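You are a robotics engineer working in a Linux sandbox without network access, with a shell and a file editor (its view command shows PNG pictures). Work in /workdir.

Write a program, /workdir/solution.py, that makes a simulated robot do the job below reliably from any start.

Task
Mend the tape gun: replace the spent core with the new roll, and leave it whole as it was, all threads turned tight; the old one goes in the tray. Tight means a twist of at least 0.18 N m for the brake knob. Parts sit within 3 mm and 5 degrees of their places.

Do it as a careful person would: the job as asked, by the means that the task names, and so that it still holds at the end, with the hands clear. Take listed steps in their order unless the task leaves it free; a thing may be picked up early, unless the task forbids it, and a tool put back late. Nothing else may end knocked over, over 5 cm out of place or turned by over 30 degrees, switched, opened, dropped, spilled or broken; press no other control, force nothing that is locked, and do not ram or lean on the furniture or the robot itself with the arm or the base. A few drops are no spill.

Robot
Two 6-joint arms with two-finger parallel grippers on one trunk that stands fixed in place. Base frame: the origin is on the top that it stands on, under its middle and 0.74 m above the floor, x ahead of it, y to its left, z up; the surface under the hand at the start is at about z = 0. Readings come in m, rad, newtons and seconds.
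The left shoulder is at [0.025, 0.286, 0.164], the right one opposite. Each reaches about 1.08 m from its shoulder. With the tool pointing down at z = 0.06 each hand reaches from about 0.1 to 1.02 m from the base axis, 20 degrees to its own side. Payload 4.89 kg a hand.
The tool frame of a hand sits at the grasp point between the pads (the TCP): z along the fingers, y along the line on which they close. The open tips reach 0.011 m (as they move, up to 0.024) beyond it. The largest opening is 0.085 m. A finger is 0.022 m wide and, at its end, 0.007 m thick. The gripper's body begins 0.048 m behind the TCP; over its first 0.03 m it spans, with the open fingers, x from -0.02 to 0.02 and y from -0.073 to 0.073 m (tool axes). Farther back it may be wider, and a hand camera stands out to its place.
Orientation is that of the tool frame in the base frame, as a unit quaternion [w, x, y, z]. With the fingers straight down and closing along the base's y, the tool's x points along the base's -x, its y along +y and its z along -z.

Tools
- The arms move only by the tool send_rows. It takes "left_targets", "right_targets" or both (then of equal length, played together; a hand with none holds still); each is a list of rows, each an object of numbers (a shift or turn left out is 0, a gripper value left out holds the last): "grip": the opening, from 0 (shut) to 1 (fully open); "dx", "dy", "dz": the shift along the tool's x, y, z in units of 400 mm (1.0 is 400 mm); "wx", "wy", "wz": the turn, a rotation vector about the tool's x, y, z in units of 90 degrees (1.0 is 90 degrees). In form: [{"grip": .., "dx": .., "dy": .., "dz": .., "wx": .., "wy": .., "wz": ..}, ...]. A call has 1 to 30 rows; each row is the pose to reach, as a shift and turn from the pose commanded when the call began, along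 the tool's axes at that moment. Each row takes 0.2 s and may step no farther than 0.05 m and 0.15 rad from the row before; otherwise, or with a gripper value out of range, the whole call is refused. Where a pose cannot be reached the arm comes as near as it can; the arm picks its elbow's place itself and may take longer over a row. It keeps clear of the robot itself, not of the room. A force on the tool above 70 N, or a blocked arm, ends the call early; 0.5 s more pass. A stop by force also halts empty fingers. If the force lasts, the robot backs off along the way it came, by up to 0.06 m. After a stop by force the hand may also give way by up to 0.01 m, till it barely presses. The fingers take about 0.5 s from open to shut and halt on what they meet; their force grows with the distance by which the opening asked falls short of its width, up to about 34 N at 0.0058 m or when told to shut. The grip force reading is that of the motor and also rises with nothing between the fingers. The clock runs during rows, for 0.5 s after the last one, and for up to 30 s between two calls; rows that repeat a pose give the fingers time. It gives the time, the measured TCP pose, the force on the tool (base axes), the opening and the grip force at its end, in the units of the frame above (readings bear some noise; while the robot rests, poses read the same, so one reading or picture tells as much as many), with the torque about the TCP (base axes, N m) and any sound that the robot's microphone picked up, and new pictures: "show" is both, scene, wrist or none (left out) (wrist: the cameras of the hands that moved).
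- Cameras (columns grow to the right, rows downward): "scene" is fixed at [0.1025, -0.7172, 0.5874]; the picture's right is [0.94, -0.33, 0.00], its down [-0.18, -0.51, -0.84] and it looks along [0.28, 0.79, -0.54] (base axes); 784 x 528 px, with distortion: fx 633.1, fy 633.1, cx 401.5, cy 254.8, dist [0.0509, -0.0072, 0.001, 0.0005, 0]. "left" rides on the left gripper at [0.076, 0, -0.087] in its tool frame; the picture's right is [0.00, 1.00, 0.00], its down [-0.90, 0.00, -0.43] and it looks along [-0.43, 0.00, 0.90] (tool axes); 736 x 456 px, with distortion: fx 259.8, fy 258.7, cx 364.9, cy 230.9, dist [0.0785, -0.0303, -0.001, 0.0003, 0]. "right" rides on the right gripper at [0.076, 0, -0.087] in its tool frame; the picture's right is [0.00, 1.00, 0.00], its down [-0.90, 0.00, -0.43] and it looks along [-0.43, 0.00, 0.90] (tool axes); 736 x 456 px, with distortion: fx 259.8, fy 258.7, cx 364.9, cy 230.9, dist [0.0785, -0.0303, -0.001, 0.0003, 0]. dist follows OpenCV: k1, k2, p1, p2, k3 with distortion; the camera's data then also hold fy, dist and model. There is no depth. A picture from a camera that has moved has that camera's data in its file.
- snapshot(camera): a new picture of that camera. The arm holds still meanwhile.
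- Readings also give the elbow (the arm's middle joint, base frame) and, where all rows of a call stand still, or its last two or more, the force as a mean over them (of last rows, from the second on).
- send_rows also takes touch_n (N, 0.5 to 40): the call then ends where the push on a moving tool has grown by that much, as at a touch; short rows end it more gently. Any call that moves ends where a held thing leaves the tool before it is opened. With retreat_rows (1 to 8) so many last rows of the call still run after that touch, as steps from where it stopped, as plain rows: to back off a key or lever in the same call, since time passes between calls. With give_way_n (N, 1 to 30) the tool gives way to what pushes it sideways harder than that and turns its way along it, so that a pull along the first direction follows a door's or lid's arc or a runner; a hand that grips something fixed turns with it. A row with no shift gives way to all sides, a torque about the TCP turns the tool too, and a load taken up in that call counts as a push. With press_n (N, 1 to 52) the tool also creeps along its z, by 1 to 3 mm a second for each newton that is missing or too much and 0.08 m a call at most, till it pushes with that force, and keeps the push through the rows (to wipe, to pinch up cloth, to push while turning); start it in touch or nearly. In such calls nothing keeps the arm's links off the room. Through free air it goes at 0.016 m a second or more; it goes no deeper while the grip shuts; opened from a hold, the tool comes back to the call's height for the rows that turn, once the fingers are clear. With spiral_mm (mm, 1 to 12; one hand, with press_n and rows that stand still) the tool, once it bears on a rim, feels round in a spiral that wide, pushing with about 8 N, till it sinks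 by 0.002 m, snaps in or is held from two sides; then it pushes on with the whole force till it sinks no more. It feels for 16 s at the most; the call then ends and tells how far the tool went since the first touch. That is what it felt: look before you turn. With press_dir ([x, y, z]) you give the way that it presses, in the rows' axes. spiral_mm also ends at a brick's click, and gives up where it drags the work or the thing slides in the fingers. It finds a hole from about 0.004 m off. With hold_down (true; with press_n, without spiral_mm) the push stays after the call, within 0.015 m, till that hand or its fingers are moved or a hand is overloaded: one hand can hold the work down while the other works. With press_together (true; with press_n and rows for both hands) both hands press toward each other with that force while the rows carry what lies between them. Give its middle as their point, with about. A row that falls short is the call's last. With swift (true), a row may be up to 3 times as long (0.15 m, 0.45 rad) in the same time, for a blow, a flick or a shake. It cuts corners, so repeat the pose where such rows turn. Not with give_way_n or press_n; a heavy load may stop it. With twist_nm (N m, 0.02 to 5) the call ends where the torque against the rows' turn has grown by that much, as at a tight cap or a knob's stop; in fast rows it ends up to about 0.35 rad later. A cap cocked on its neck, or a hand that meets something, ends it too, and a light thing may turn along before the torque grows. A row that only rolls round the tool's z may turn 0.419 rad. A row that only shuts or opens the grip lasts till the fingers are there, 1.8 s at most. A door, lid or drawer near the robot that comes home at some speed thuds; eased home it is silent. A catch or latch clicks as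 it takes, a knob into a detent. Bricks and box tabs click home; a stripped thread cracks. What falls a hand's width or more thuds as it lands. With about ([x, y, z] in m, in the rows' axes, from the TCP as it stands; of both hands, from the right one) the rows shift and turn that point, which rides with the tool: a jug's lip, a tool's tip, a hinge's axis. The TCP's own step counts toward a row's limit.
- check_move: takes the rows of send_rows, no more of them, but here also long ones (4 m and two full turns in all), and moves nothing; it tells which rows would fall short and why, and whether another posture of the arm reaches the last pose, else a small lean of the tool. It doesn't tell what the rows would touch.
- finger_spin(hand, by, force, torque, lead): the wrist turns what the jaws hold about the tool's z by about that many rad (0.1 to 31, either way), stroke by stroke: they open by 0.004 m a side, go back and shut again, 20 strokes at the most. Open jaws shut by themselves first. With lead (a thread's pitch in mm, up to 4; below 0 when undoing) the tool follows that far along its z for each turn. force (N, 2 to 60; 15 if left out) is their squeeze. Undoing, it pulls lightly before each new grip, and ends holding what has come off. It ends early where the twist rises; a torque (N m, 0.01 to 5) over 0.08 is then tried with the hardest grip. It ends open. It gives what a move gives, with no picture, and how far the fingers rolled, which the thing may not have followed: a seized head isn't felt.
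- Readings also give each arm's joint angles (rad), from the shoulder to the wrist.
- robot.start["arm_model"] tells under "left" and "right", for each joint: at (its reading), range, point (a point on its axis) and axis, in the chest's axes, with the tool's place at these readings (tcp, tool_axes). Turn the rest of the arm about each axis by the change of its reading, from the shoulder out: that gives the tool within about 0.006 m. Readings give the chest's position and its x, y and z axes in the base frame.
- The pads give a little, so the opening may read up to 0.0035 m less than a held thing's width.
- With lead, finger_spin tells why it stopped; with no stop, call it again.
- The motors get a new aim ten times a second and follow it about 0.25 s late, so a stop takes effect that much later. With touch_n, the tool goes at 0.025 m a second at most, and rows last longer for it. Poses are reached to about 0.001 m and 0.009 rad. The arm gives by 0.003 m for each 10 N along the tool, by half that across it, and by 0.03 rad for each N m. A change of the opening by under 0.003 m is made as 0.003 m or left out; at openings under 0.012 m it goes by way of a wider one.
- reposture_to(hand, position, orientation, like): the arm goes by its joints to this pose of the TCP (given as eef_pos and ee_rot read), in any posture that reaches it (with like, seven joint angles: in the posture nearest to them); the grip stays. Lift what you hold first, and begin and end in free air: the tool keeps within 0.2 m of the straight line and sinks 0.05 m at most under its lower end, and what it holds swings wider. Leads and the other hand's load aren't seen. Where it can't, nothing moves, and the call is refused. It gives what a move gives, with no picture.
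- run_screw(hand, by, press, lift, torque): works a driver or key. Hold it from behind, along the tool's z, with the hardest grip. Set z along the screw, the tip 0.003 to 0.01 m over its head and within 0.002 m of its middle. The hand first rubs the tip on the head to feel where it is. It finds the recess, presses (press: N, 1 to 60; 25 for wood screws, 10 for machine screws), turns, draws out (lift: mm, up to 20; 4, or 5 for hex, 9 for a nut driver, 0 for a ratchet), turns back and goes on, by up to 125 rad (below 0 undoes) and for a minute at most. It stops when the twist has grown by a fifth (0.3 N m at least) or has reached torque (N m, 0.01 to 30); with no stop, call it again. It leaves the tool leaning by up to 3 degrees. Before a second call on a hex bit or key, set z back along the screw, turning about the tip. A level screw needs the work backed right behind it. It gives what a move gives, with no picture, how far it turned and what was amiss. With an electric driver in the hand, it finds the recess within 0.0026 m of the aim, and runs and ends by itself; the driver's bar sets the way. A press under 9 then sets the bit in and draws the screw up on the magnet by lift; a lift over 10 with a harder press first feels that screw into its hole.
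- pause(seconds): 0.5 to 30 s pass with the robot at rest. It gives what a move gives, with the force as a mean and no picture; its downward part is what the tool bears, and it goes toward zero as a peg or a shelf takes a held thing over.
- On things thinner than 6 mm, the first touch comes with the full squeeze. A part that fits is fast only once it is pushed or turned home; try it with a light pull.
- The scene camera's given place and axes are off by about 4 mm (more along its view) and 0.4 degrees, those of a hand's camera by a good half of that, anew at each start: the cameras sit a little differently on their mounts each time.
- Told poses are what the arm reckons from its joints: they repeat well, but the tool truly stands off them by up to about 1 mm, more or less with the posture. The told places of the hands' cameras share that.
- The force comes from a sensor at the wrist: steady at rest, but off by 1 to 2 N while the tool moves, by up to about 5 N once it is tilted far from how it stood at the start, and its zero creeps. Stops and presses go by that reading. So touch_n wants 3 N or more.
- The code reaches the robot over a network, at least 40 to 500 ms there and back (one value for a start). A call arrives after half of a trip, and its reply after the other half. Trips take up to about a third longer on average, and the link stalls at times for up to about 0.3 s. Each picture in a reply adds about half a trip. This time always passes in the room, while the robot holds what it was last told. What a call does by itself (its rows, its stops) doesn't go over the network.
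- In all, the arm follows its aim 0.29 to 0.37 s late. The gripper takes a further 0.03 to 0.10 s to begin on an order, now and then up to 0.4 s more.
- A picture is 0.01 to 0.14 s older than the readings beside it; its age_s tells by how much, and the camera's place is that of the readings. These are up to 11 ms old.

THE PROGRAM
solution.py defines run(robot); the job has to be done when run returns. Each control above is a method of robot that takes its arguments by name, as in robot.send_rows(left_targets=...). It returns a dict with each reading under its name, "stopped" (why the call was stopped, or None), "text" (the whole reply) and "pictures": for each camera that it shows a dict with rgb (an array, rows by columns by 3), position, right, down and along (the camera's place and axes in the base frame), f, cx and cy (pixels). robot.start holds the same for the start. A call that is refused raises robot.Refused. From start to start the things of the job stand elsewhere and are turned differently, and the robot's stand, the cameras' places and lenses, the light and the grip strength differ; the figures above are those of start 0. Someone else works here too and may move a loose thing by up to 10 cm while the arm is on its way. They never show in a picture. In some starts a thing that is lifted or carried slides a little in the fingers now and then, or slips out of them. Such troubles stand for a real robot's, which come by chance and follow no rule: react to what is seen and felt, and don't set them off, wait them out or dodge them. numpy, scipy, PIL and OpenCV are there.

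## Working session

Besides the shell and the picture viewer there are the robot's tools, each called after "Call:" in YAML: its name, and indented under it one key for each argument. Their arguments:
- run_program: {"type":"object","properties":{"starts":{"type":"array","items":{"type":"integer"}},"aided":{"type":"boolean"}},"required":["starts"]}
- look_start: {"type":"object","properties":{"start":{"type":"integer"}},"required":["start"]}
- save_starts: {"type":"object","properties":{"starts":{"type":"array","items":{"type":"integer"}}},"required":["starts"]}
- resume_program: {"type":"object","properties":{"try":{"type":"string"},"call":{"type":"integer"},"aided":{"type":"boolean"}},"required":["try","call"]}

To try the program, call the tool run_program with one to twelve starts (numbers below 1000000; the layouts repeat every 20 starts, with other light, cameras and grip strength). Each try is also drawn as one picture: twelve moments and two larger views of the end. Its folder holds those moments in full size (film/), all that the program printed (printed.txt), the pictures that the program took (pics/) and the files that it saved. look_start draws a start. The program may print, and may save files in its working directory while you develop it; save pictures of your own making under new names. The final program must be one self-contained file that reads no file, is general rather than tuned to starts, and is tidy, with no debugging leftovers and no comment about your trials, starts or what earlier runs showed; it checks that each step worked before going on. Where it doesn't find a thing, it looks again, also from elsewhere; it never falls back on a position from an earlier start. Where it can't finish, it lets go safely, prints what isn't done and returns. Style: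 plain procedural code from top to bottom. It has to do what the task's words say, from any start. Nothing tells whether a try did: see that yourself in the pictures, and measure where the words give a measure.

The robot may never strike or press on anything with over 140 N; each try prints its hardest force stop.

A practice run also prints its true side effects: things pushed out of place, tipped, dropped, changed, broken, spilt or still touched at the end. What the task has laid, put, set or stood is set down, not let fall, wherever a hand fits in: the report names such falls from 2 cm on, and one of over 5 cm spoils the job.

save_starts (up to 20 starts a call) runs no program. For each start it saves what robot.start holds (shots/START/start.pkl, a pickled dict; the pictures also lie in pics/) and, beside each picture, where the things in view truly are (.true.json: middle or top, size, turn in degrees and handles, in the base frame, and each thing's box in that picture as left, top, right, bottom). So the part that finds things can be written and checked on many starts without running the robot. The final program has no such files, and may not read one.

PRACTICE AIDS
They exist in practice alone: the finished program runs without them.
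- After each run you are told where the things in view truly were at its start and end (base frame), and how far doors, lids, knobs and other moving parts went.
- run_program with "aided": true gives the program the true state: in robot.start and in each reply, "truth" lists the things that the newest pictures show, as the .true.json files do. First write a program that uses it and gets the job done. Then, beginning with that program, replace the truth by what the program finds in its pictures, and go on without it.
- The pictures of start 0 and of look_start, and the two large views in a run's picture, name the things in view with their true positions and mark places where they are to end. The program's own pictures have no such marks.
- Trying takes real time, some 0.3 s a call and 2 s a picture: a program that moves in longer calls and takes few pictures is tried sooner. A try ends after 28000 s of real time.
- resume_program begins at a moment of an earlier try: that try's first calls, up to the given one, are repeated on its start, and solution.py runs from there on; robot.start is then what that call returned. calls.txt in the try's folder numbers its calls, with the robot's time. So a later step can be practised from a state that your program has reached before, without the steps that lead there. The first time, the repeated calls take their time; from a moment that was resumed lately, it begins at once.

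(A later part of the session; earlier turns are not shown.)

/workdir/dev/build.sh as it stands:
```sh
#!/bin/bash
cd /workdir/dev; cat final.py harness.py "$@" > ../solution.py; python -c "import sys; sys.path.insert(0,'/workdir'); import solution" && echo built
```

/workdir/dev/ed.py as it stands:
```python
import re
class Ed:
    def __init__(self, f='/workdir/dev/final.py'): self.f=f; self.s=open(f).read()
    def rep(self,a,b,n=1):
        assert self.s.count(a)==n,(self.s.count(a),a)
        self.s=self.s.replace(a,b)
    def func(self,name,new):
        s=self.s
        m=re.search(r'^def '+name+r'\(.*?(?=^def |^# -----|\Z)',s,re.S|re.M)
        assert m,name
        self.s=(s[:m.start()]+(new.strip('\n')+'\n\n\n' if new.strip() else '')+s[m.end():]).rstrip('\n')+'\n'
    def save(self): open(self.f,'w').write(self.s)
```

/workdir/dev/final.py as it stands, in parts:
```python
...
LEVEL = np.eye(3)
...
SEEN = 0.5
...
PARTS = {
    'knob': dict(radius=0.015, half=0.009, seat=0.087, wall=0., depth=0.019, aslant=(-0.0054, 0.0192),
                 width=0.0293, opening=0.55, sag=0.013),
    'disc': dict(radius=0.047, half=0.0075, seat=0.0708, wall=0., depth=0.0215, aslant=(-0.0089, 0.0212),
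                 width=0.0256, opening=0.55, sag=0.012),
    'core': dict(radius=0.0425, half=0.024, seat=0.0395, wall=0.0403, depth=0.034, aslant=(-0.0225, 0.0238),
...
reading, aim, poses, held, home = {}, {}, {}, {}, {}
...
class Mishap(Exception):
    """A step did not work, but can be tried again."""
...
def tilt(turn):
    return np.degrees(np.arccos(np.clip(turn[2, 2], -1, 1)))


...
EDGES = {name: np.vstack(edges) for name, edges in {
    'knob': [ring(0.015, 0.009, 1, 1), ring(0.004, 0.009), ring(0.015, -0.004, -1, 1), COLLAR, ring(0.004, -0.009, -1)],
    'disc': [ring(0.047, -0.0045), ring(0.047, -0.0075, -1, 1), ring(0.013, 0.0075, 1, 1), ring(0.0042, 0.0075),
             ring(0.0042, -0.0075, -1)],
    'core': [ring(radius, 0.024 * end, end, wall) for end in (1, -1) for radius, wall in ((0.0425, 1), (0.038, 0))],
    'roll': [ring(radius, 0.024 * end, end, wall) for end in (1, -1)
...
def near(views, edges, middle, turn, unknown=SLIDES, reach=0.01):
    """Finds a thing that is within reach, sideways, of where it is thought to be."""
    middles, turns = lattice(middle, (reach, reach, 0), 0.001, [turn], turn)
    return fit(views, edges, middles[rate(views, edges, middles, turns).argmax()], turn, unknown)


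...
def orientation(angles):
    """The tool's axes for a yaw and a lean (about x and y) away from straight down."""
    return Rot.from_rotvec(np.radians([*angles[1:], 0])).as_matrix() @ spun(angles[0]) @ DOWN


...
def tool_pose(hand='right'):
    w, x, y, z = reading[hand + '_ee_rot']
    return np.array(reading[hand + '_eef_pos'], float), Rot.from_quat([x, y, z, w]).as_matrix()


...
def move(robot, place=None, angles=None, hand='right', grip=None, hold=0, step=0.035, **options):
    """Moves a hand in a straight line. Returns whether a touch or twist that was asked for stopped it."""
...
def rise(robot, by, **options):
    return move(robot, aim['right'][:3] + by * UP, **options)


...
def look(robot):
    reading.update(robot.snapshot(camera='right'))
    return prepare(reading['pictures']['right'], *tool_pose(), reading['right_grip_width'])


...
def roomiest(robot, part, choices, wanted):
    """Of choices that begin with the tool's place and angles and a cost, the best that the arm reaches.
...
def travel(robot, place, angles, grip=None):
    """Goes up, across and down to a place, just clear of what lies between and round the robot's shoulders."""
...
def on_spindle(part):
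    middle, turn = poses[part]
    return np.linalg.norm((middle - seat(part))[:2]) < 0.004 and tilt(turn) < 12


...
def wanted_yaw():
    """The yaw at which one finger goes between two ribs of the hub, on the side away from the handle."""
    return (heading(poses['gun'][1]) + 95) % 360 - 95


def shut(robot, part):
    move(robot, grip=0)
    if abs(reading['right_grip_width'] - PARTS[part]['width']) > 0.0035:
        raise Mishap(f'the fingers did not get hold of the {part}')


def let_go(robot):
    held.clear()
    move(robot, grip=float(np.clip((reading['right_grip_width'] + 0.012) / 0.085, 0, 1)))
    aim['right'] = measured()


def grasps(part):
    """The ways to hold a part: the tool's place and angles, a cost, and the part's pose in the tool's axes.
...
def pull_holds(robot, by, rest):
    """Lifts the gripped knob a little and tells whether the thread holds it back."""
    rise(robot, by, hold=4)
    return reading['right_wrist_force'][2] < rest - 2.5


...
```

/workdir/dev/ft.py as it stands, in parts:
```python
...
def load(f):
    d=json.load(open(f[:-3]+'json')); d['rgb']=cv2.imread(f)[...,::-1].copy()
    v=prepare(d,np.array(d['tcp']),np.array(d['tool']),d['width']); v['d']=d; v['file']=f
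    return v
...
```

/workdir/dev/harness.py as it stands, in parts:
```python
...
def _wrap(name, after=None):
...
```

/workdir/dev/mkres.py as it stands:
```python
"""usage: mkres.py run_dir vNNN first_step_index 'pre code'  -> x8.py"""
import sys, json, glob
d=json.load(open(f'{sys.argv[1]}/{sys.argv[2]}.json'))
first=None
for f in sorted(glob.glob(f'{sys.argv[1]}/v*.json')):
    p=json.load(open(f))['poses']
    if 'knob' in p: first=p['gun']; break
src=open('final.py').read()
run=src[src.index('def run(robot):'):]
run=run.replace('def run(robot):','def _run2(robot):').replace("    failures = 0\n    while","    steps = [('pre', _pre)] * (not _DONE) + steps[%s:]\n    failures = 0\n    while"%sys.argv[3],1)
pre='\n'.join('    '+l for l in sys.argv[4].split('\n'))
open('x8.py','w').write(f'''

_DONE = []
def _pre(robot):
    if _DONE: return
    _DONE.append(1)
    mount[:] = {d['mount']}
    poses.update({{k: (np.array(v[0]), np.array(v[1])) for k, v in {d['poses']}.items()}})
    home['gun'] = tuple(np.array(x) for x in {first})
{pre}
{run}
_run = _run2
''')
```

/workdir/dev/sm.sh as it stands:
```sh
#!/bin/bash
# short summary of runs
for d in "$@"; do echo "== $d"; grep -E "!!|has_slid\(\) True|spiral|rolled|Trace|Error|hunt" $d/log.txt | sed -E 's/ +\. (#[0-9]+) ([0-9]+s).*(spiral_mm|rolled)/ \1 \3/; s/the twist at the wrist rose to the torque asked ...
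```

```bash
cd /workdir/dev; cat > /tmp/p.py <<'EOF'
import sys; sys.path.insert(0,'/workdir/dev')
from ed import Ed
e=Ed()
e.rep("tilt(turn) < (8 if part == 'knob' else 2.5):", "tilt(turn) < 8:")
e.rep("# sag: how much lower the part can come to hang in the fingers without leaving them.\n",
      "# sag: how much lower the part can come to hang in the fingers without leaving them. weight: in newtons.\n")
e.rep("opening=0.55, sag=0.013),", "opening=0.55, sag=0.013, weight=0.2),")
e.rep("opening=0.55, sag=0.012),", "opening=0.55, sag=0.012, weight=0.4),")
e.rep("opening=0.25, sag=0.018),", "opening=0.25, sag=0.018, weight=0.3),")
e.rep("opening=0.4, sag=0.045),", "opening=0.4, sag=0.045, weight=2.5),")
e.rep('''def align(robot, place, angles):''', '''def load(robot, lift=0.):
    """The downward pull on the right hand, at rest after a lift."""
    rise(robot, lift, hold=4)
    return -reading['right_mean force'][2]


def align(robot, place, angles):''')
e.func('pull_holds', '')
e.rep('''        move(robot, hold=3)
        rest = reading['right_wrist_force'][2]
''', '''        rest = load(robot)
''')
e.rep('''            if not pull_holds(robot, 0.003, rest) and not pull_holds(robot, 0.004, rest):
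                return
''', '''            if comes_free(robot, rest, (0.003, 0.004)):
                return
''')
e.func('pick', '''
def comes_free(robot, rest, lifts):
    """Lifts the gripped part step by step, as long as the hand bears little more than that part's weight."""
    most = rest + PARTS[held['part']]['weight'] + 2.2
    return all(load(robot, lift) < most for lift in lifts)


def pick(robot, part):
    """Grasps a part, after a last look at it from just above. One on the spindle is drawn straight off it."""
    mounted = on_spindle(part)
    middle, turn = poses[part] = poses[part][0], LEVEL if mounted else poses[part][1]
    place, angles, _, offset, turned = roomiest(robot, part, grasps(part), wanted_yaw())
    inward = orientation(angles)[:, 2]
    travel(robot, place - 0.035 * inward, angles, grip=PARTS[part]['opening'])
    now, _, shown = near([look(robot)], EDGES[part], middle, turn, reach=0.006)
    if shown < 0.8 * SEEN:
        raise Mishap(f'the {part} is no longer where it was')
    if tilt(turn) < 30:
        place = place + (now - middle) * (0.5 if np.linalg.norm(now - middle) < 0.002 else 1)
    align(robot, place - 0.035 * inward, angles)
    rest = load(robot)
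    move(robot, place, touch_n=5)
    short = (place - tool_pose()[0]) @ inward
    if short > 0.006:
        raise Mishap(f'the fingers met something on the way to the {part}')
    shut(robot, part)
    held.update(part=part, middle=offset + [0, 0, short], turn=turned)
    if mounted and not comes_free(robot, rest, [0.4 * PARTS[part]['half'] + 0.006] * 3):
        move(robot, place, touch_n=8)
        let_go(robot)
        raise Mishap(f'the {part} jams on the spindle')
''')
e.save()
EOF
python /tmp/p.py; diff final_v5.py final.py
cat >> harness.py <<'EOF'
_wrap('load', lambda r, *a: f'{r:.2f} lift {a[1:]}')
EOF
grep -n "snap v02[012]" ../runs/039_start601/log.txt
```

```text
25c25
< # sag: how much lower the part can come to hang in the fingers without leaving them.
---
> # sag: how much lower the part can come to hang in the fingers without leaving them. weight: in newtons.
28c28
<                  width=0.0293, opening=0.55, sag=0.013),
---
>                  width=0.0293, opening=0.55, sag=0.013, weight=0.2),
30c30
<                  width=0.0256, opening=0.55, sag=0.012),
---
>                  width=0.0256, opening=0.55, sag=0.012, weight=0.4),
32c32
<                  width=0.0054, opening=0.25, sag=0.018),
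---
>                  width=0.0054, opening=0.25, sag=0.018, weight=0.3),
34c34
<                  width=0.0207, opening=0.4, sag=0.045),
---
>                  width=0.0207, opening=0.4, sag=0.045, weight=2.5),
405a406,411
> def load(robot, lift=0.):
>     """The downward pull on the right hand, at rest after a lift."""
>     rise(robot, lift, hold=4)
>     return -reading['right_mean force'][2]
> 
> 
662c668
<     if abs(middle[2] - height) < 0.0025 and tilt(turn) < (8 if part == 'knob' else 2.5):
---
>     if abs(middle[2] - height) < 0.0025 and tilt(turn) < 8:
772a779,784
> def comes_free(robot, rest, lifts):
>     """Lifts the gripped part step by step, as long as the hand bears little more than that part's weight."""
>     most = rest + PARTS[held['part']]['weight'] + 2.2
>     return all(load(robot, lift) < most for lift in lifts)
> 
> 
774,775c786,788
<     """Grasps a part, after a last look at it from just above."""
<     middle, turn = poses[part]
---
>     """Grasps a part, after a last look at it from just above. One on the spindle is drawn straight off it."""
>     mounted = on_spindle(part)
>     middle, turn = poses[part] = poses[part][0], LEVEL if mounted else poses[part][1]
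784a798
>     rest = load(robot)
790a805,808
>     if mounted and not comes_free(robot, rest, [0.4 * PARTS[part]['half'] + 0.006] * 3):
>         move(robot, place, touch_n=8)
>         let_go(robot)
>         raise Mishap(f'the {part} jams on the spindle')
878,883d895
< def pull_holds(robot, by, rest):
<     """Lifts the gripped knob a little and tells whether the thread holds it back."""
<     rise(robot, by, hold=4)
<     return reading['right_wrist_force'][2] < rest - 2.5
< 
< 
892,893c904
<         move(robot, hold=3)
<         rest = reading['right_wrist_force'][2]
---
>         rest = load(robot)
904c915
<             if not pull_holds(robot, 0.003, rest) and not pull_holds(robot, 0.004, rest):
---
>             if comes_free(robot, rest, (0.003, 0.004)):
224:  . #149 snap v020
226:  . #151 snap v021
240:  . #155 snap v022
```

```bash
cd /workdir/dev; python - <<'EOF'
from ed import Ed
e=Ed()
e.rep("[0.4 * PARTS[part]['half'] + 0.006] * 3", "[0.016] * 3")
e.save()
EOF
python3 mkres.py ../runs/039_start601 v022 4 "held.update(part='core', middle=np.array([0, 0.0403, 0.034]), turn=DOWN)
place = aim['right'][:3].copy()
if not comes_free(robot, -0.3, [0.016] * 3):
    move(robot, place, touch_n=8)
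    let_go(robot)
    raise Mishap('the core jams on the spindle')"; ./build.sh x8.py
```

```text
built
```

Call:
resume_program:
  try: "039_start601"
  call: 158

```text
start 601: the program ran to its end; ended at 642 s after 201 calls; force stops 0; side effects: none; picture: runs/041_start601/film.png
truly, at the start (base frame, m): new roll middle [0.399, -0.337, 0.033], turned 24.0 degrees; keeper disc middle [0.407, 0.02, 0.071], turned 80.0 degrees; brake knob middle [0.407, 0.02, 0.087], turned 80.0 degrees; spent core middle [0.407, 0.02, 0.04], turned 80.0 degrees; reload scrap top [0.352, 0.29, 0.013], turned -90.0 degrees; leaflet middle [0.603, 0.0, 0.142], turned -90.0 degrees; tape gun kit board middle [0.432, 0.0, 0.005], turned -90.0 degrees; tray middle [0.352, 0.29, 0.024], turned -90.0 degrees
truly, at the end (base frame, m): new roll middle [0.407, 0.021, 0.039], turned 22.0 degrees; keeper disc middle [0.407, 0.021, 0.071], turned 83.0 degrees; brake knob middle [0.407, 0.021, 0.087], turned -148.0 degrees; spent core middle [0.354, 0.292, 0.037], turned 79.0 degrees; reload scrap top [0.352, 0.29, 0.013], turned -90.0 degrees; green tape gun middle [0.335, 0.072, 0.05], turned 81.0 degrees; tape gun kit board middle [0.432, 0.0, 0.005], turned -90.0 degrees; leaflet middle [0.603, 0.0, 0.142], turned -90.0 degrees; tray middle [0.352, 0.29, 0.024], turned -90.0 degrees
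Trying to pre: the core jams on the spindle.
The tape gun is reloaded.
```

```bash
cd /workdir; grep -v -E "near\(\)|search\(\)" runs/041_start601/log.txt | head -70 | cut -c1-200; grep "load()" runs/041_start601/log.txt
```

```text
. #1 272s r [448.9 15.7 88.0] [80.5 -0.5 3.0] F[0.1 0.2 -3.1] T[-0.16 -0.36 -0.05] w6.0  
= load() 3.05 lift (0.016,) 
. #2 273s r [448.5 16.1 73.2] [80.7 -0.3 3.4] F[0.2 0.2 1.9] T[-0.03 -0.10 -0.02] w5.5 {'touch_n': 8} 
. #3 275s r [448.5 15.9 73.3] [80.7 -0.0 3.6] F[-0.3 0.4 0.1] T[-0.04 -0.06 -0.02] w17.9  
!! Trying to pre: the core jams on the spindle.
> back_off()
 . #4 276s r [448.4 15.9 73.2] [80.7 -0.0 3.6] F[-0.4 0.3 0.1] T[-0.05 -0.08 -0.01] w29.9  
 . #5 278s r [446.5 16.9 218.3] [80.7 -0.3 3.0] F[-0.1 -0.1 -0.7] T[0.01 -0.01 -0.04] w29.9  
> discard_core()
 . #6 281s r [354.6 290.5 131.0] [80.2 -0.2 -0.5] F[0.4 -0.5 0.5] T[0.07 0.06 -0.02] w68.1  
 . #7 snap v001
 . #8 283s r [354.4 290.5 130.6] [-0.2 -0.2 -0.7] F[-0.3 -0.3 -0.3] T[0.05 -0.06 -0.02] w68.1  
 . #9 snap v002
 = stands_at(tray) True [352.7 291.1 -0.0] h89.7 t0.0 
 > confirm(core)
  . #10 286s r [406.2 23.1 132.9] [-0.1 -0.1 -0.7] F[0.2 0.4 0.0] T[-0.07 0.04 -0.02] w68.1  
  . #11 snap v003
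  . #12 289s r [406.0 23.1 132.6] [80.0 -0.2 -0.5] F[-0.2 0.7 -0.4] T[-0.10 -0.01 -0.02] w68.1  
  . #13 snap v004
  = measure(core) [406.9 22.4 39.8] h80.7 t2.9 q0.84  
  = stands_at(gun) True [407.9 22.4 -0.0] h80.4 t0.0 
 > pick(core)
  = roomiest(core) [447.4 15.9 73.5] [80.4 0.0 -0.0] 0.0 
  . #15 292s r [447.2 16.0 133.6] [80.3 -0.2 -0.5] F[0.0 0.2 -0.2] T[-0.06 -0.01 -0.02] w21.2  
  . #16 293s r [447.3 16.2 107.0] [80.3 -0.2 -0.5] F[-0.2 -0.4 0.6] T[0.06 -0.02 -0.01] w21.2  
  . #17 snap v005
  . #18 294s r [447.3 16.2 107.1] [80.3 -0.2 -0.5] F[-0.1 -0.3 0.5] T[0.04 -0.01 -0.01] w21.2  
  . #19 296s r [447.8 17.0 108.0] [80.3 0.1 -0.1] F[-0.5 -0.2 -0.1] T[0.02 -0.06 -0.02] w21.2  
  . #20 298s r [447.9 16.9 108.0] [80.3 0.1 -0.1] F[-0.4 -0.1 0.1] T[0.02 -0.06 -0.02] w21.2  
  = load() -0.09 lift () 
  . #21 300s r [447.9 16.7 73.7] [80.3 0.1 -0.1] F[-0.2 -0.3 0.0] T[0.02 -0.03 -0.02] w21.2 {'touch_n': 5} 
  . #22 301s r [448.0 16.6 73.6] [80.5 0.1 -0.1] F[0.1 -0.7 -0.2] T[-0.01 -0.04 0.01] w5.5  
  . #23 303s r [447.7 16.6 89.4] [80.3 0.1 -0.1] F[-0.4 0.3 -0.9] T[-0.03 -0.06 -0.04] w5.5  
  = load() 0.71 lift (0.016,) 
  . #24 305s r [448.0 16.7 104.9] [80.3 0.1 -0.1] F[-0.1 -0.2 -1.1] T[0.03 -0.04 -0.04] w5.5  
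  = load() 0.86 lift (0.016,) 
  . #25 306s r [448.0 16.7 121.1] [80.3 0.1 -0.1] F[-0.1 0.3 -0.8] T[-0.04 -0.04 -0.04] w5.5  
  = load() 0.65 lift (0.016,) 
 > set_down()
  = roomiest(core) [392.4 284.4 71.2] [80.4 0.0 -0.0] 0 
  . #27 308s r [447.5 16.2 167.9] [80.3 0.1 -0.1] F[-0.3 -0.4 -0.5] T[0.06 -0.06 -0.05] w5.5  
  . #28 311s r [392.1 284.7 166.7] [80.3 0.1 -0.1] F[-0.4 -0.8 -0.6] T[0.10 -0.08 -0.03] w5.5  
  . #29 312s r [392.2 285.0 122.4] [80.3 0.1 -0.1] F[-0.2 0.1 0.1] T[-0.01 -0.03 -0.01] w5.5  
  . #30 315s r [392.5 285.0 78.6] [80.3 0.1 -0.1] F[0.0 0.3 0.6] T[-0.04 -0.01 -0.02] w5.5 {'touch_n': 4} 
  . #31 317s r [392.9 285.3 71.2] [80.3 0.1 -0.1] F[-0.3 -0.2 1.0] T[0.05 -0.04 -0.01] w5.5 {'touch_n': 4} stopped in row 7 (right hand): TOUCH; the commanded pose now lies on the row's line, as far a
  . #32 318s r [392.9 285.3 71.2] [80.3 0.1 -0.1] F[-0.4 -0.3 0.4] T[0.05 -0.07 -0.01] w17.9  
  . #33 320s r [392.2 284.6 106.3] [80.3 0.1 -0.2] F[-0.9 0.4 -0.3] T[-0.06 -0.14 -0.04] w17.9  
 . #34 321s r [392.4 284.8 134.3] [80.3 0.1 -0.2] F[-0.5 -0.1 -0.3] T[0.01 -0.07 -0.04] w17.9  
 . #35 322s r [354.1 290.6 135.0] [80.3 0.1 -0.1] F[0.5 -0.3 -0.2] T[0.05 0.06 -0.03] w68.1  
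 . #36 snap v006
 . #37 325s r [354.4 290.5 134.7] [0.2 -0.1 -0.1] F[0.4 -0.3 -0.1] T[0.07 0.06 -0.02] w68.1  
 . #38 snap v007
 = stands_at(tray) True [352.3 290.8 -0.0] h89.9 t0.0 
 > confirm(core)
  = measure(core) [353.6 291.8 37.3] h-0.1 t1.6 q0.80  
> put_on(roll)
 > confirm(roll)
  . #39 330s r [394.4 -329.8 136.6] [0.3 0.0 -0.1] F[-0.6 0.3 -0.1] T[-0.04 -0.09 -0.04] w68.1  
  . #40 snap v008
  . #41 332s r [394.7 -329.7 136.5] [80.3 -0.1 -0.1] F[-0.2 0.4 -0.1] T[-0.07 -0.02 -0.02] w68.1  
  . #42 snap v009
  = measure(roll) [399.0 -336.4 32.5] h-0.0 t1.6 q0.87  
 > lay_out(roll)
 . #43 336s r [407.5 22.1 135.9] [80.3 -0.2 -0.1] F[0.1 -0.3 -0.6] T[0.05 0.00 -0.02] w68.1  
 . #44 snap v010
 . #45 338s r [407.8 22.0 136.0] [0.2 -0.2 0.1] F[-0.1 -0.4 0.2] T[0.05 -0.04 -0.03] w68.1  
 . #46 snap v011
 = stands_at(gun) True [409.5 23.0 -0.0] h80.9 t0.0 
 > pick(roll)
  = roomiest(roll) [446.7 -343.8 63.0] [80.9 -0.0 0.0] 0.0 
= load() 3.05 lift (0.016,) 
  = load() -0.09 lift () 
  = load() 0.71 lift (0.016,) 
  = load() 0.86 lift (0.016,) 
  = load() 0.65 lift (0.016,) 
  = load() -0.13 lift () 
  = load() -0.44 lift () 
   = load() -0.30 lift () 
```

```bash
cd /workdir/dev; ./build.sh
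```

```text
built
```

Call:
run_program:
  starts: [701,707,708,709,710,711,712,713,714,715,716,717]

```text
start 701: the program ran to its end; ended at 591 s after 363 calls; force stops 0; side effects: none; picture: runs/042_start701/film.png
truly, at the start (base frame, m): new roll middle [0.399, -0.337, 0.033], turned 24.0 degrees; keeper disc middle [0.407, 0.02, 0.071], turned 80.0 degrees; brake knob middle [0.407, 0.02, 0.087], turned 80.0 degrees; spent core middle [0.407, 0.02, 0.04], turned 80.0 degrees; reload scrap top [0.352, 0.29, 0.013], turned -90.0 degrees; leaflet middle [0.603, 0.0, 0.142], turned -90.0 degrees; tray middle [0.352, 0.29, 0.024], turned -90.0 degrees; tape gun kit board middle [0.432, 0.0, 0.005], turned -90.0 degrees; green tape gun middle [0.335, 0.071, 0.05], turned 80.0 degrees
truly, at the end (base frame, m): new roll middle [0.407, 0.02, 0.039], turned 15.0 degrees; keeper disc middle [0.407, 0.02, 0.071], turned 81.0 degrees; brake knob middle [0.407, 0.02, 0.087], turned 160.0 degrees; spent core middle [0.352, 0.29, 0.037], turned 80.0 degrees; reload scrap top [0.352, 0.29, 0.013], turned -90.0 degrees; green tape gun middle [0.335, 0.071, 0.05], turned 80.0 degrees; tape gun kit board middle [0.432, 0.0, 0.005], turned -90.0 degrees; leaflet middle [0.603, 0.0, 0.142], turned -90.0 degrees; tray middle [0.352, 0.29, 0.024], turned -90.0 degrees
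Trying to put the new roll on: the roll hangs by the very fingertips.
The tape gun is reloaded.

start 707: the program ran to its end; ended at 566 s after 334 calls; force stops 0; side effects: none; picture: runs/042_start707/film.png
truly, at the start (base frame, m): new roll middle [0.247, -0.129, 0.033], turned -176.0 degrees; keeper disc middle [0.407, 0.02, 0.071], turned 80.0 degrees; brake knob middle [0.407, 0.02, 0.087], turned 80.0 degrees; spent core middle [0.407, 0.02, 0.04], turned 80.0 degrees; reload scrap top [0.352, 0.29, 0.013], turned -90.0 degrees; leaflet middle [0.603, 0.0, 0.142], turned -90.0 degrees; tape gun kit board middle [0.432, 0.0, 0.005], turned -90.0 degrees; tray middle [0.352, 0.29, 0.024], turned -90.0 degrees; green tape gun middle [0.335, 0.071, 0.05], turned 80.0 degrees
truly, at the end (base frame, m): new roll middle [0.407, 0.02, 0.039], turned -175.0 degrees; keeper disc middle [0.407, 0.02, 0.071], turned 81.0 degrees; brake knob middle [0.407, 0.02, 0.087], turned -149.0 degrees; spent core middle [0.354, 0.289, 0.037], turned 82.0 degrees; reload scrap top [0.352, 0.29, 0.013], turned -90.0 degrees; green tape gun middle [0.335, 0.071, 0.05], turned 81.0 degrees; tape gun kit board middle [0.432, 0.0, 0.005], turned -90.0 degrees; leaflet middle [0.603, 0.0, 0.142], turned -90.0 degrees; tray middle [0.352, 0.29, 0.024], turned -90.0 degrees
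The tape gun is reloaded.

start 708: the program ran to its end; ended at 607 s after 329 calls; force stops 0; side effects: none; picture: runs/042_start708/film.png
truly, at the start (base frame, m): new roll middle [0.251, -0.235, 0.033], turned -22.0 degrees; keeper disc middle [0.407, -0.03, 0.071], turned 80.0 degrees; brake knob middle [0.407, -0.03, 0.087], turned 80.0 degrees; spent core middle [0.407, -0.03, 0.04], turned 80.0 degrees; reload scrap top [0.352, 0.24, 0.013], turned -90.0 degrees; leaflet middle [0.603, -0.05, 0.142], turned -90.0 degrees; tray middle [0.352, 0.24, 0.024], turned -90.0 degrees; tape gun kit board middle [0.432, -0.05, 0.005], turned -90.0 degrees; green tape gun middle [0.335, 0.021, 0.05], turned 80.0 degrees
truly, at the end (base frame, m): new roll middle [0.407, -0.03, 0.039], turned -22.0 degrees; keeper disc middle [0.407, -0.03, 0.071], turned 81.0 degrees; brake knob middle [0.407, -0.03, 0.087], turned -141.0 degrees; spent core middle [0.353, 0.24, 0.037], turned 81.0 degrees; reload scrap top [0.352, 0.24, 0.013], turned -90.0 degrees; green tape gun middle [0.335, 0.021, 0.05], turned 81.0 degrees; tape gun kit board middle [0.432, -0.05, 0.005], turned -90.0 degrees; leaflet middle [0.603, -0.05, 0.142], turned -90.0 degrees; tray middle [0.352, 0.24, 0.024], turned -90.0 degrees
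The tape gun is reloaded.

start 709: the program ran to its end; ended at 594 s after 335 calls; force stops 0; side effects: none; picture: runs/042_start709/film.png
truly, at the start (base frame, m): new roll middle [0.259, -0.257, 0.033], turned -22.0 degrees; keeper disc middle [0.407, -0.08, 0.071], turned 80.0 degrees; brake knob middle [0.407, -0.08, 0.087], turned 80.0 degrees; spent core middle [0.407, -0.08, 0.04], turned 80.0 degrees; reload scrap top [0.352, 0.19, 0.013], turned -90.0 degrees; leaflet middle [0.603, -0.1, 0.142], turned -90.0 degrees; tray middle [0.352, 0.19, 0.024], turned -90.0 degrees; tape gun kit board middle [0.432, -0.1, 0.005], turned -90.0 degrees; green tape gun middle [0.335, -0.029, 0.05], turned 80.0 degrees
truly, at the end (base frame, m): new roll middle [0.408, -0.08, 0.039], turned -21.0 degrees; keeper disc middle [0.407, -0.08, 0.071], turned 81.0 degrees; brake knob middle [0.408, -0.079, 0.087], turned -153.0 degrees; spent core middle [0.352, 0.189, 0.037], turned 81.0 degrees; reload scrap top [0.352, 0.19, 0.013], turned -90.0 degrees; green tape gun middle [0.335, -0.029, 0.05], turned 81.0 degrees; tape gun kit board middle [0.432, -0.1, 0.005], turned -90.0 degrees; leaflet middle [0.603, -0.1, 0.142], turned -90.0 degrees; tray middle [0.352, 0.19, 0.024], turned -90.0 degrees
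The tape gun is reloaded.

start 710: the program ran to its end; ended at 705 s after 337 calls; force stops 0; side effects: none; picture: runs/042_start710/film.png
truly, at the start (base frame, m): new roll middle [0.407, -0.3, 0.033], turned 121.0 degrees; keeper disc middle [0.407, 0.02, 0.071], turned 80.0 degrees; brake knob middle [0.407, 0.02, 0.087], turned 80.0 degrees; spent core middle [0.407, 0.02, 0.04], turned 80.0 degrees; reload scrap top [0.352, 0.29, 0.013], turned -90.0 degrees; leaflet middle [0.603, 0.0, 0.142], turned -90.0 degrees; tray middle [0.352, 0.29, 0.024], turned -90.0 degrees; tape gun kit board middle [0.432, 0.0, 0.005], turned -90.0 degrees; green tape gun middle [0.335, 0.071, 0.05], turned 80.0 degrees
truly, at the end (base frame, m): new roll middle [0.407, 0.02, 0.04], turned 126.0 degrees; keeper disc middle [0.407, 0.019, 0.071], turned 80.0 degrees; brake knob middle [0.407, 0.02, 0.087], turned -175.0 degrees; spent core middle [0.353, 0.29, 0.037], turned 81.0 degrees; reload scrap top [0.352, 0.29, 0.013], turned -90.0 degrees; green tape gun middle [0.335, 0.071, 0.05], turned 80.0 degrees; tape gun kit board middle [0.432, 0.0, 0.005], turned -90.0 degrees; leaflet middle [0.603, 0.0, 0.142], turned -90.0 degrees; tray middle [0.352, 0.29, 0.024], turned -90.0 degrees
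The tape gun is reloaded.

start 711: the program ran to its end; ended at 554 s after 334 calls; force stops 0; side effects: none; picture: runs/042_start711/film.png
truly, at the start (base frame, m): new roll middle [0.289, -0.224, 0.033], turned -19.0 degrees; keeper disc middle [0.407, 0.02, 0.071], turned 80.0 degrees; brake knob middle [0.407, 0.02, 0.087], turned 80.0 degrees; spent core middle [0.407, 0.02, 0.04], turned 80.0 degrees; reload scrap top [0.352, 0.29, 0.013], turned -90.0 degrees; leaflet middle [0.603, 0.0, 0.142], turned -90.0 degrees; tray middle [0.352, 0.29, 0.024], turned -90.0 degrees; tape gun kit board middle [0.432, 0.0, 0.005], turned -90.0 degrees; green tape gun middle [0.335, 0.071, 0.05], turned 80.0 degrees
truly, at the end (base frame, m): new roll middle [0.407, 0.019, 0.039], turned -19.0 degrees; keeper disc middle [0.407, 0.019, 0.071], turned 81.0 degrees; brake knob middle [0.407, 0.019, 0.087], turned -112.0 degrees; spent core middle [0.352, 0.289, 0.037], turned 82.0 degrees; reload scrap top [0.352, 0.29, 0.013], turned -90.0 degrees; green tape gun middle [0.334, 0.07, 0.05], turned 81.0 degrees; tape gun kit board middle [0.432, 0.0, 0.005], turned -90.0 degrees; leaflet middle [0.603, 0.0, 0.142], turned -90.0 degrees; tray middle [0.352, 0.29, 0.024], turned -90.0 degrees
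The tape gun is reloaded.

start 712: the program ran to its end; ended at 562 s after 332 calls; force stops 0; side effects: none; picture: runs/042_start712/film.png
truly, at the start (base frame, m): new roll middle [0.263, -0.048, 0.033], turned -108.0 degrees; keeper disc middle [0.407, 0.12, 0.071], turned 80.0 degrees; brake knob middle [0.407, 0.12, 0.087], turned 80.0 degrees; spent core middle [0.407, 0.12, 0.04], turned 80.0 degrees; reload scrap top [0.352, 0.39, 0.013], turned -90.0 degrees; leaflet middle [0.603, 0.1, 0.142], turned -90.0 degrees; tape gun kit board middle [0.432, 0.1, 0.005], turned -90.0 degrees; green tape gun middle [0.335, 0.171, 0.05], turned 80.0 degrees; tray middle [0.352, 0.39, 0.024], turned -90.0 degrees
truly, at the end (base frame, m): new roll middle [0.407, 0.119, 0.039], turned -108.0 degrees; keeper disc middle [0.407, 0.119, 0.071], turned 80.0 degrees; brake knob middle [0.407, 0.12, 0.087], turned -147.0 degrees; spent core middle [0.351, 0.388, 0.037], turned 82.0 degrees; reload scrap top [0.352, 0.39, 0.013], turned -90.0 degrees; green tape gun middle [0.335, 0.171, 0.05], turned 80.0 degrees; tape gun kit board middle [0.432, 0.1, 0.005], turned -90.0 degrees; leaflet middle [0.603, 0.1, 0.142], turned -90.0 degrees; tray middle [0.352, 0.39, 0.024], turned -90.0 degrees
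The tape gun is reloaded.

start 713: the program ran to its end; ended at 524 s after 332 calls; force stops 0; side effects: none; picture: runs/042_start713/film.png
truly, at the start (base frame, m): new roll middle [0.369, -0.239, 0.033], turned 74.0 degrees; keeper disc middle [0.407, -0.08, 0.071], turned 80.0 degrees; brake knob middle [0.407, -0.08, 0.087], turned 80.0 degrees; spent core middle [0.407, -0.08, 0.04], turned 80.0 degrees; reload scrap top [0.352, 0.19, 0.013], turned -90.0 degrees; leaflet middle [0.603, -0.1, 0.142], turned -90.0 degrees; tape gun kit board middle [0.432, -0.1, 0.005], turned -90.0 degrees; tray middle [0.352, 0.19, 0.024], turned -90.0 degrees; green tape gun middle [0.335, -0.029, 0.05], turned 80.0 degrees
truly, at the end (base frame, m): new roll middle [0.407, -0.08, 0.04], turned 74.0 degrees; keeper disc middle [0.406, -0.08, 0.071], turned 80.0 degrees; brake knob middle [0.407, -0.08, 0.087], turned -94.0 degrees; spent core middle [0.351, 0.19, 0.037], turned 81.0 degrees; reload scrap top [0.352, 0.19, 0.013], turned -90.0 degrees; green tape gun middle [0.335, -0.029, 0.05], turned 81.0 degrees; tape gun kit board middle [0.432, -0.1, 0.005], turned -90.0 degrees; leaflet middle [0.603, -0.1, 0.142], turned -90.0 degrees; tray middle [0.352, 0.19, 0.024], turned -90.0 degrees
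The tape gun is reloaded.

start 714: the program ran to its end; ended at 673 s after 329 calls; force stops 0; side effects: none; picture: runs/042_start714/film.png
truly, at the start (base frame, m): new roll middle [0.301, -0.187, 0.033], turned -44.0 degrees; keeper disc middle [0.407, -0.03, 0.071], turned 80.0 degrees; brake knob middle [0.407, -0.03, 0.087], turned 80.0 degrees; spent core middle [0.407, -0.03, 0.04], turned 80.0 degrees; reload scrap top [0.352, 0.24, 0.013], turned -90.0 degrees; leaflet middle [0.603, -0.05, 0.142], turned -90.0 degrees; tray middle [0.352, 0.24, 0.024], turned -90.0 degrees; tape gun kit board middle [0.432, -0.05, 0.005], turned -90.0 degrees; green tape gun middle [0.335, 0.021, 0.05], turned 80.0 degrees
truly, at the end (base frame, m): new roll middle [0.407, -0.03, 0.039], turned -44.0 degrees; keeper disc middle [0.407, -0.03, 0.071], turned 80.0 degrees; brake knob middle [0.407, -0.03, 0.087], turned -108.0 degrees; spent core middle [0.351, 0.239, 0.037], turned 81.0 degrees; reload scrap top [0.352, 0.24, 0.013], turned -90.0 degrees; green tape gun middle [0.334, 0.021, 0.05], turned 81.0 degrees; tape gun kit board middle [0.432, -0.05, 0.005], turned -90.0 degrees; leaflet middle [0.603, -0.05, 0.142], turned -90.0 degrees; tray middle [0.352, 0.24, 0.024], turned -90.0 degrees
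The tape gun is reloaded.

start 715: the program ran to its end; ended at 537 s after 331 calls; force stops 0; side effects: none; picture: runs/042_start715/film.png
truly, at the start (base frame, m): new roll middle [0.286, -0.076, 0.033], turned -51.0 degrees; keeper disc middle [0.407, 0.07, 0.071], turned 80.0 degrees; brake knob middle [0.407, 0.07, 0.087], turned 80.0 degrees; spent core middle [0.407, 0.07, 0.04], turned 80.0 degrees; reload scrap top [0.352, 0.34, 0.013], turned -90.0 degrees; leaflet middle [0.603, 0.05, 0.142], turned -90.0 degrees; tray middle [0.352, 0.34, 0.024], turned -90.0 degrees; tape gun kit board middle [0.432, 0.05, 0.005], turned -90.0 degrees; green tape gun middle [0.335, 0.121, 0.05], turned 80.0 degrees
truly, at the end (base frame, m): new roll middle [0.407, 0.07, 0.04], turned -53.0 degrees; keeper disc middle [0.407, 0.07, 0.071], turned 81.0 degrees; brake knob middle [0.407, 0.07, 0.087], turned -79.0 degrees; spent core middle [0.35, 0.339, 0.037], turned 81.0 degrees; reload scrap top [0.352, 0.34, 0.013], turned -90.0 degrees; green tape gun middle [0.334, 0.121, 0.05], turned 81.0 degrees; tape gun kit board middle [0.432, 0.05, 0.005], turned -90.0 degrees; leaflet middle [0.603, 0.05, 0.142], turned -90.0 degrees; tray middle [0.352, 0.34, 0.024], turned -90.0 degrees
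The tape gun is reloaded.

start 716: the program ran to its end; ended at 525 s after 332 calls; force stops 0; side effects: none; picture: runs/042_start716/film.png
truly, at the start (base frame, m): new roll middle [0.39, -0.146, 0.033], turned -64.0 degrees; keeper disc middle [0.407, 0.12, 0.071], turned 80.0 degrees; brake knob middle [0.407, 0.12, 0.087], turned 80.0 degrees; spent core middle [0.407, 0.12, 0.04], turned 80.0 degrees; reload scrap top [0.352, 0.39, 0.013], turned -90.0 degrees; leaflet middle [0.603, 0.1, 0.142], turned -90.0 degrees; tray middle [0.352, 0.39, 0.024], turned -90.0 degrees; tape gun kit board middle [0.432, 0.1, 0.005], turned -90.0 degrees; green tape gun middle [0.335, 0.171, 0.05], turned 80.0 degrees
truly, at the end (base frame, m): new roll middle [0.408, 0.12, 0.039], turned -73.0 degrees; keeper disc middle [0.407, 0.12, 0.071], turned 81.0 degrees; brake knob middle [0.408, 0.121, 0.087], turned -141.0 degrees; spent core middle [0.352, 0.39, 0.037], turned 81.0 degrees; reload scrap top [0.352, 0.39, 0.013], turned -90.0 degrees; green tape gun middle [0.336, 0.171, 0.05], turned 81.0 degrees; tape gun kit board middle [0.432, 0.1, 0.005], turned -90.0 degrees; leaflet middle [0.603, 0.1, 0.142], turned -90.0 degrees; tray middle [0.352, 0.39, 0.024], turned -90.0 degrees
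The tape gun is reloaded.

start 717: the program ran to its end; ended at 622 s after 366 calls; force stops 0; side effects: none; picture: runs/042_start717/film.png
truly, at the start (base frame, m): new roll middle [0.286, -0.321, 0.033], turned -41.0 degrees; keeper disc middle [0.407, 0.02, 0.071], turned 80.0 degrees; brake knob middle [0.407, 0.02, 0.087], turned 80.0 degrees; spent core middle [0.407, 0.02, 0.04], turned 80.0 degrees; reload scrap top [0.352, 0.29, 0.013], turned -90.0 degrees; leaflet middle [0.603, 0.0, 0.142], turned -90.0 degrees; tape gun kit board middle [0.432, 0.0, 0.005], turned -90.0 degrees; tray middle [0.352, 0.29, 0.024], turned -90.0 degrees; green tape gun middle [0.335, 0.071, 0.05], turned 80.0 degrees
truly, at the end (base frame, m): new roll middle [0.407, 0.019, 0.04], turned -42.0 degrees; keeper disc middle [0.407, 0.019, 0.071], turned 80.0 degrees; brake knob middle [0.407, 0.02, 0.087], turned -172.0 degrees; spent core middle [0.353, 0.289, 0.037], turned 82.0 degrees; reload scrap top [0.352, 0.29, 0.013], turned -90.0 degrees; green tape gun middle [0.334, 0.071, 0.05], turned 80.0 degrees; tape gun kit board middle [0.432, 0.0, 0.005], turned -90.0 degrees; leaflet middle [0.603, 0.0, 0.142], turned -90.0 degrees; tray middle [0.352, 0.29, 0.024], turned -90.0 degrees
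Trying to put the new roll on: the roll is no longer where it was.
The tape gun is reloaded.
```

```bash
cd /workdir; dev/sm.sh runs/042_*; for d in runs/042_*; do echo $d $(grep "load()" $d/log.txt | awk '{printf "%s%s ", $3, ($5=="()"?"":"*")}'); done
```

```text
== runs/042_start701
!! Trying to put the new roll on: the roll hangs by the very fingertips.
 #352 rolled: 0.873 | strokes: 2 | stopped: OK
!! The tape gun is reloaded.
== runs/042_start707
 #323 rolled: 0.506 | strokes: 2 | stopped: OK
!! The tape gun is reloaded.
== runs/042_start708
 #318 rolled: 0.244 | strokes: 2 | stopped: OK
!! The tape gun is reloaded.
== runs/042_start709
 #324 rolled: 1.012 | strokes: 2 | stopped: OK
!! The tape gun is reloaded.
== runs/042_start710
  = has_slid() True expected [407.5 18.2 132.4] h-9.8 t0.1 
 #326 rolled: 0.454 | strokes: 2 | stopped: OK
!! The tape gun is reloaded.
== runs/042_start711
 #323 rolled: 3.84 | strokes: 4 | stopped: OK
!! The tape gun is reloaded.
== runs/042_start712
 #321 rolled: 0.716 | strokes: 2 | stopped: OK
!! The tape gun is reloaded.
== runs/042_start713
 #321 rolled: 0.995 | strokes: 2 | stopped: OK
!! The tape gun is reloaded.
== runs/042_start714
 #318 rolled: 0.611 | strokes: 2 | stopped: OK
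!! The tape gun is reloaded.
== runs/042_start715
 #320 rolled: 0.524 | strokes: 2 | stopped: OK
!! The tape gun is reloaded.
== runs/042_start716
 #321 rolled: 0.611 | strokes: 2 | stopped: OK
!! The tape gun is reloaded.
== runs/042_start717
!! Trying to put the new roll on: the roll is no longer where it was.
 > hunt(roll)
 #355 rolled: 0.611 | strokes: 2 | stopped: OK
!! The tape gun is reloaded.
runs/042_start701 -0.95 -0.91 -0.56 -0.31 -0.84 2.73* -1.02 4.26* -0.55 4.16* -0.77 -0.13* 0.10* -0.99 -0.54* 0.41* -0.01* -0.55 -0.13* 0.10* -0.09* -0.94 -0.44 -0.22 -0.61
runs/042_start707 -0.22 0.04 0.32 0.06 0.09 5.43* -0.22 4.99* -0.12 5.22* 0.04 0.11* 0.18* -0.31 0.25* 0.34* 0.32* -0.34 -0.02* -0.09* 0.05* -0.52 -0.31 -0.49
runs/042_start708 0.42 -0.30 0.50 -0.17 0.22 4.94* -0.31 5.08* 0.15 4.67* -0.00 0.78* 1.00* 0.22 1.33* 0.74* 0.94* 0.01 0.55* 0.65* 0.43* 0.07 0.40 -0.21
runs/042_start709 -0.01 -0.06 0.10 0.13 -0.23 3.56* -0.00 4.75* -0.27 3.74* -0.06 0.19* 0.22* -0.22 0.26* 0.78* 0.41* -0.10 0.47* 0.61* 0.72* -0.23 0.43 0.16
runs/042_start710 -0.44 -0.47 0.17 -0.41 -0.13 4.54* -0.42 5.07* -0.16 4.61* -0.00 0.15* 0.13* -0.31 0.55* 0.11* 0.38* -0.58 0.36* -0.01* 0.65* -0.34 -0.61 -0.27
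runs/042_start711 0.24 0.72 -0.55 0.17 -0.17 3.51* -0.38 5.37* 0.26 6.09* 0.12 0.06* 0.98* 0.03 0.91* 0.93* 0.19* -0.24 0.41* 0.71* 0.74* -0.30 0.07 -0.60
runs/042_start712 -0.23 -0.09 -0.04 -0.32 -0.07 5.04* -0.78 4.89* -0.62 5.29* -0.29 -0.27* -0.01* -0.44 0.54* 0.69* 0.31* -0.68 0.53* 0.32* 0.49* -0.28 -0.54 -0.75
runs/042_start713 -0.51 -0.40 -0.78 -0.38 -0.33 4.18* -0.34 4.88* -0.41 4.94* -0.18 -0.17* -0.27* -0.73 0.15* 0.01* 0.18* -0.29 -0.03* 0.20* 0.19* -0.45 -0.57 -0.94
runs/042_start714 -0.52 -0.90 -0.56 -0.27 -0.35 5.14* -0.19 4.81* -0.74 4.68* -0.38 0.66* 0.19* -0.65 0.03* 0.15* -0.03* -0.60 0.43* 0.32* 0.08* -0.36 0.06 -0.62
runs/042_start715 0.24 0.66 0.41 0.94 0.19 4.75* -0.08 4.85* 0.20 5.18* 0.43 0.68* 0.64* -0.02 0.87* 0.87* 1.00* 0.34 0.93* 1.17* 1.15* 0.55 0.29 0.50
runs/042_start716 -0.30 -0.28 -0.40 -0.01 -0.34 3.33* -0.45 4.34* -0.33 3.03* -0.16 0.51* 0.33* -0.44 0.49* 0.54* -0.01* -0.77 0.50* 0.23* 0.50* -0.40 -0.24 -0.42
runs/042_start717 -0.11 0.01 0.05 0.13 0.07 3.35* 0.34 4.32* -0.11 5.06* 0.31 0.63* 0.22* -0.14 0.78* 0.71* 0.46* -0.33 0.34* 0.39* 0.21* -0.09 -0.42 -0.55
```

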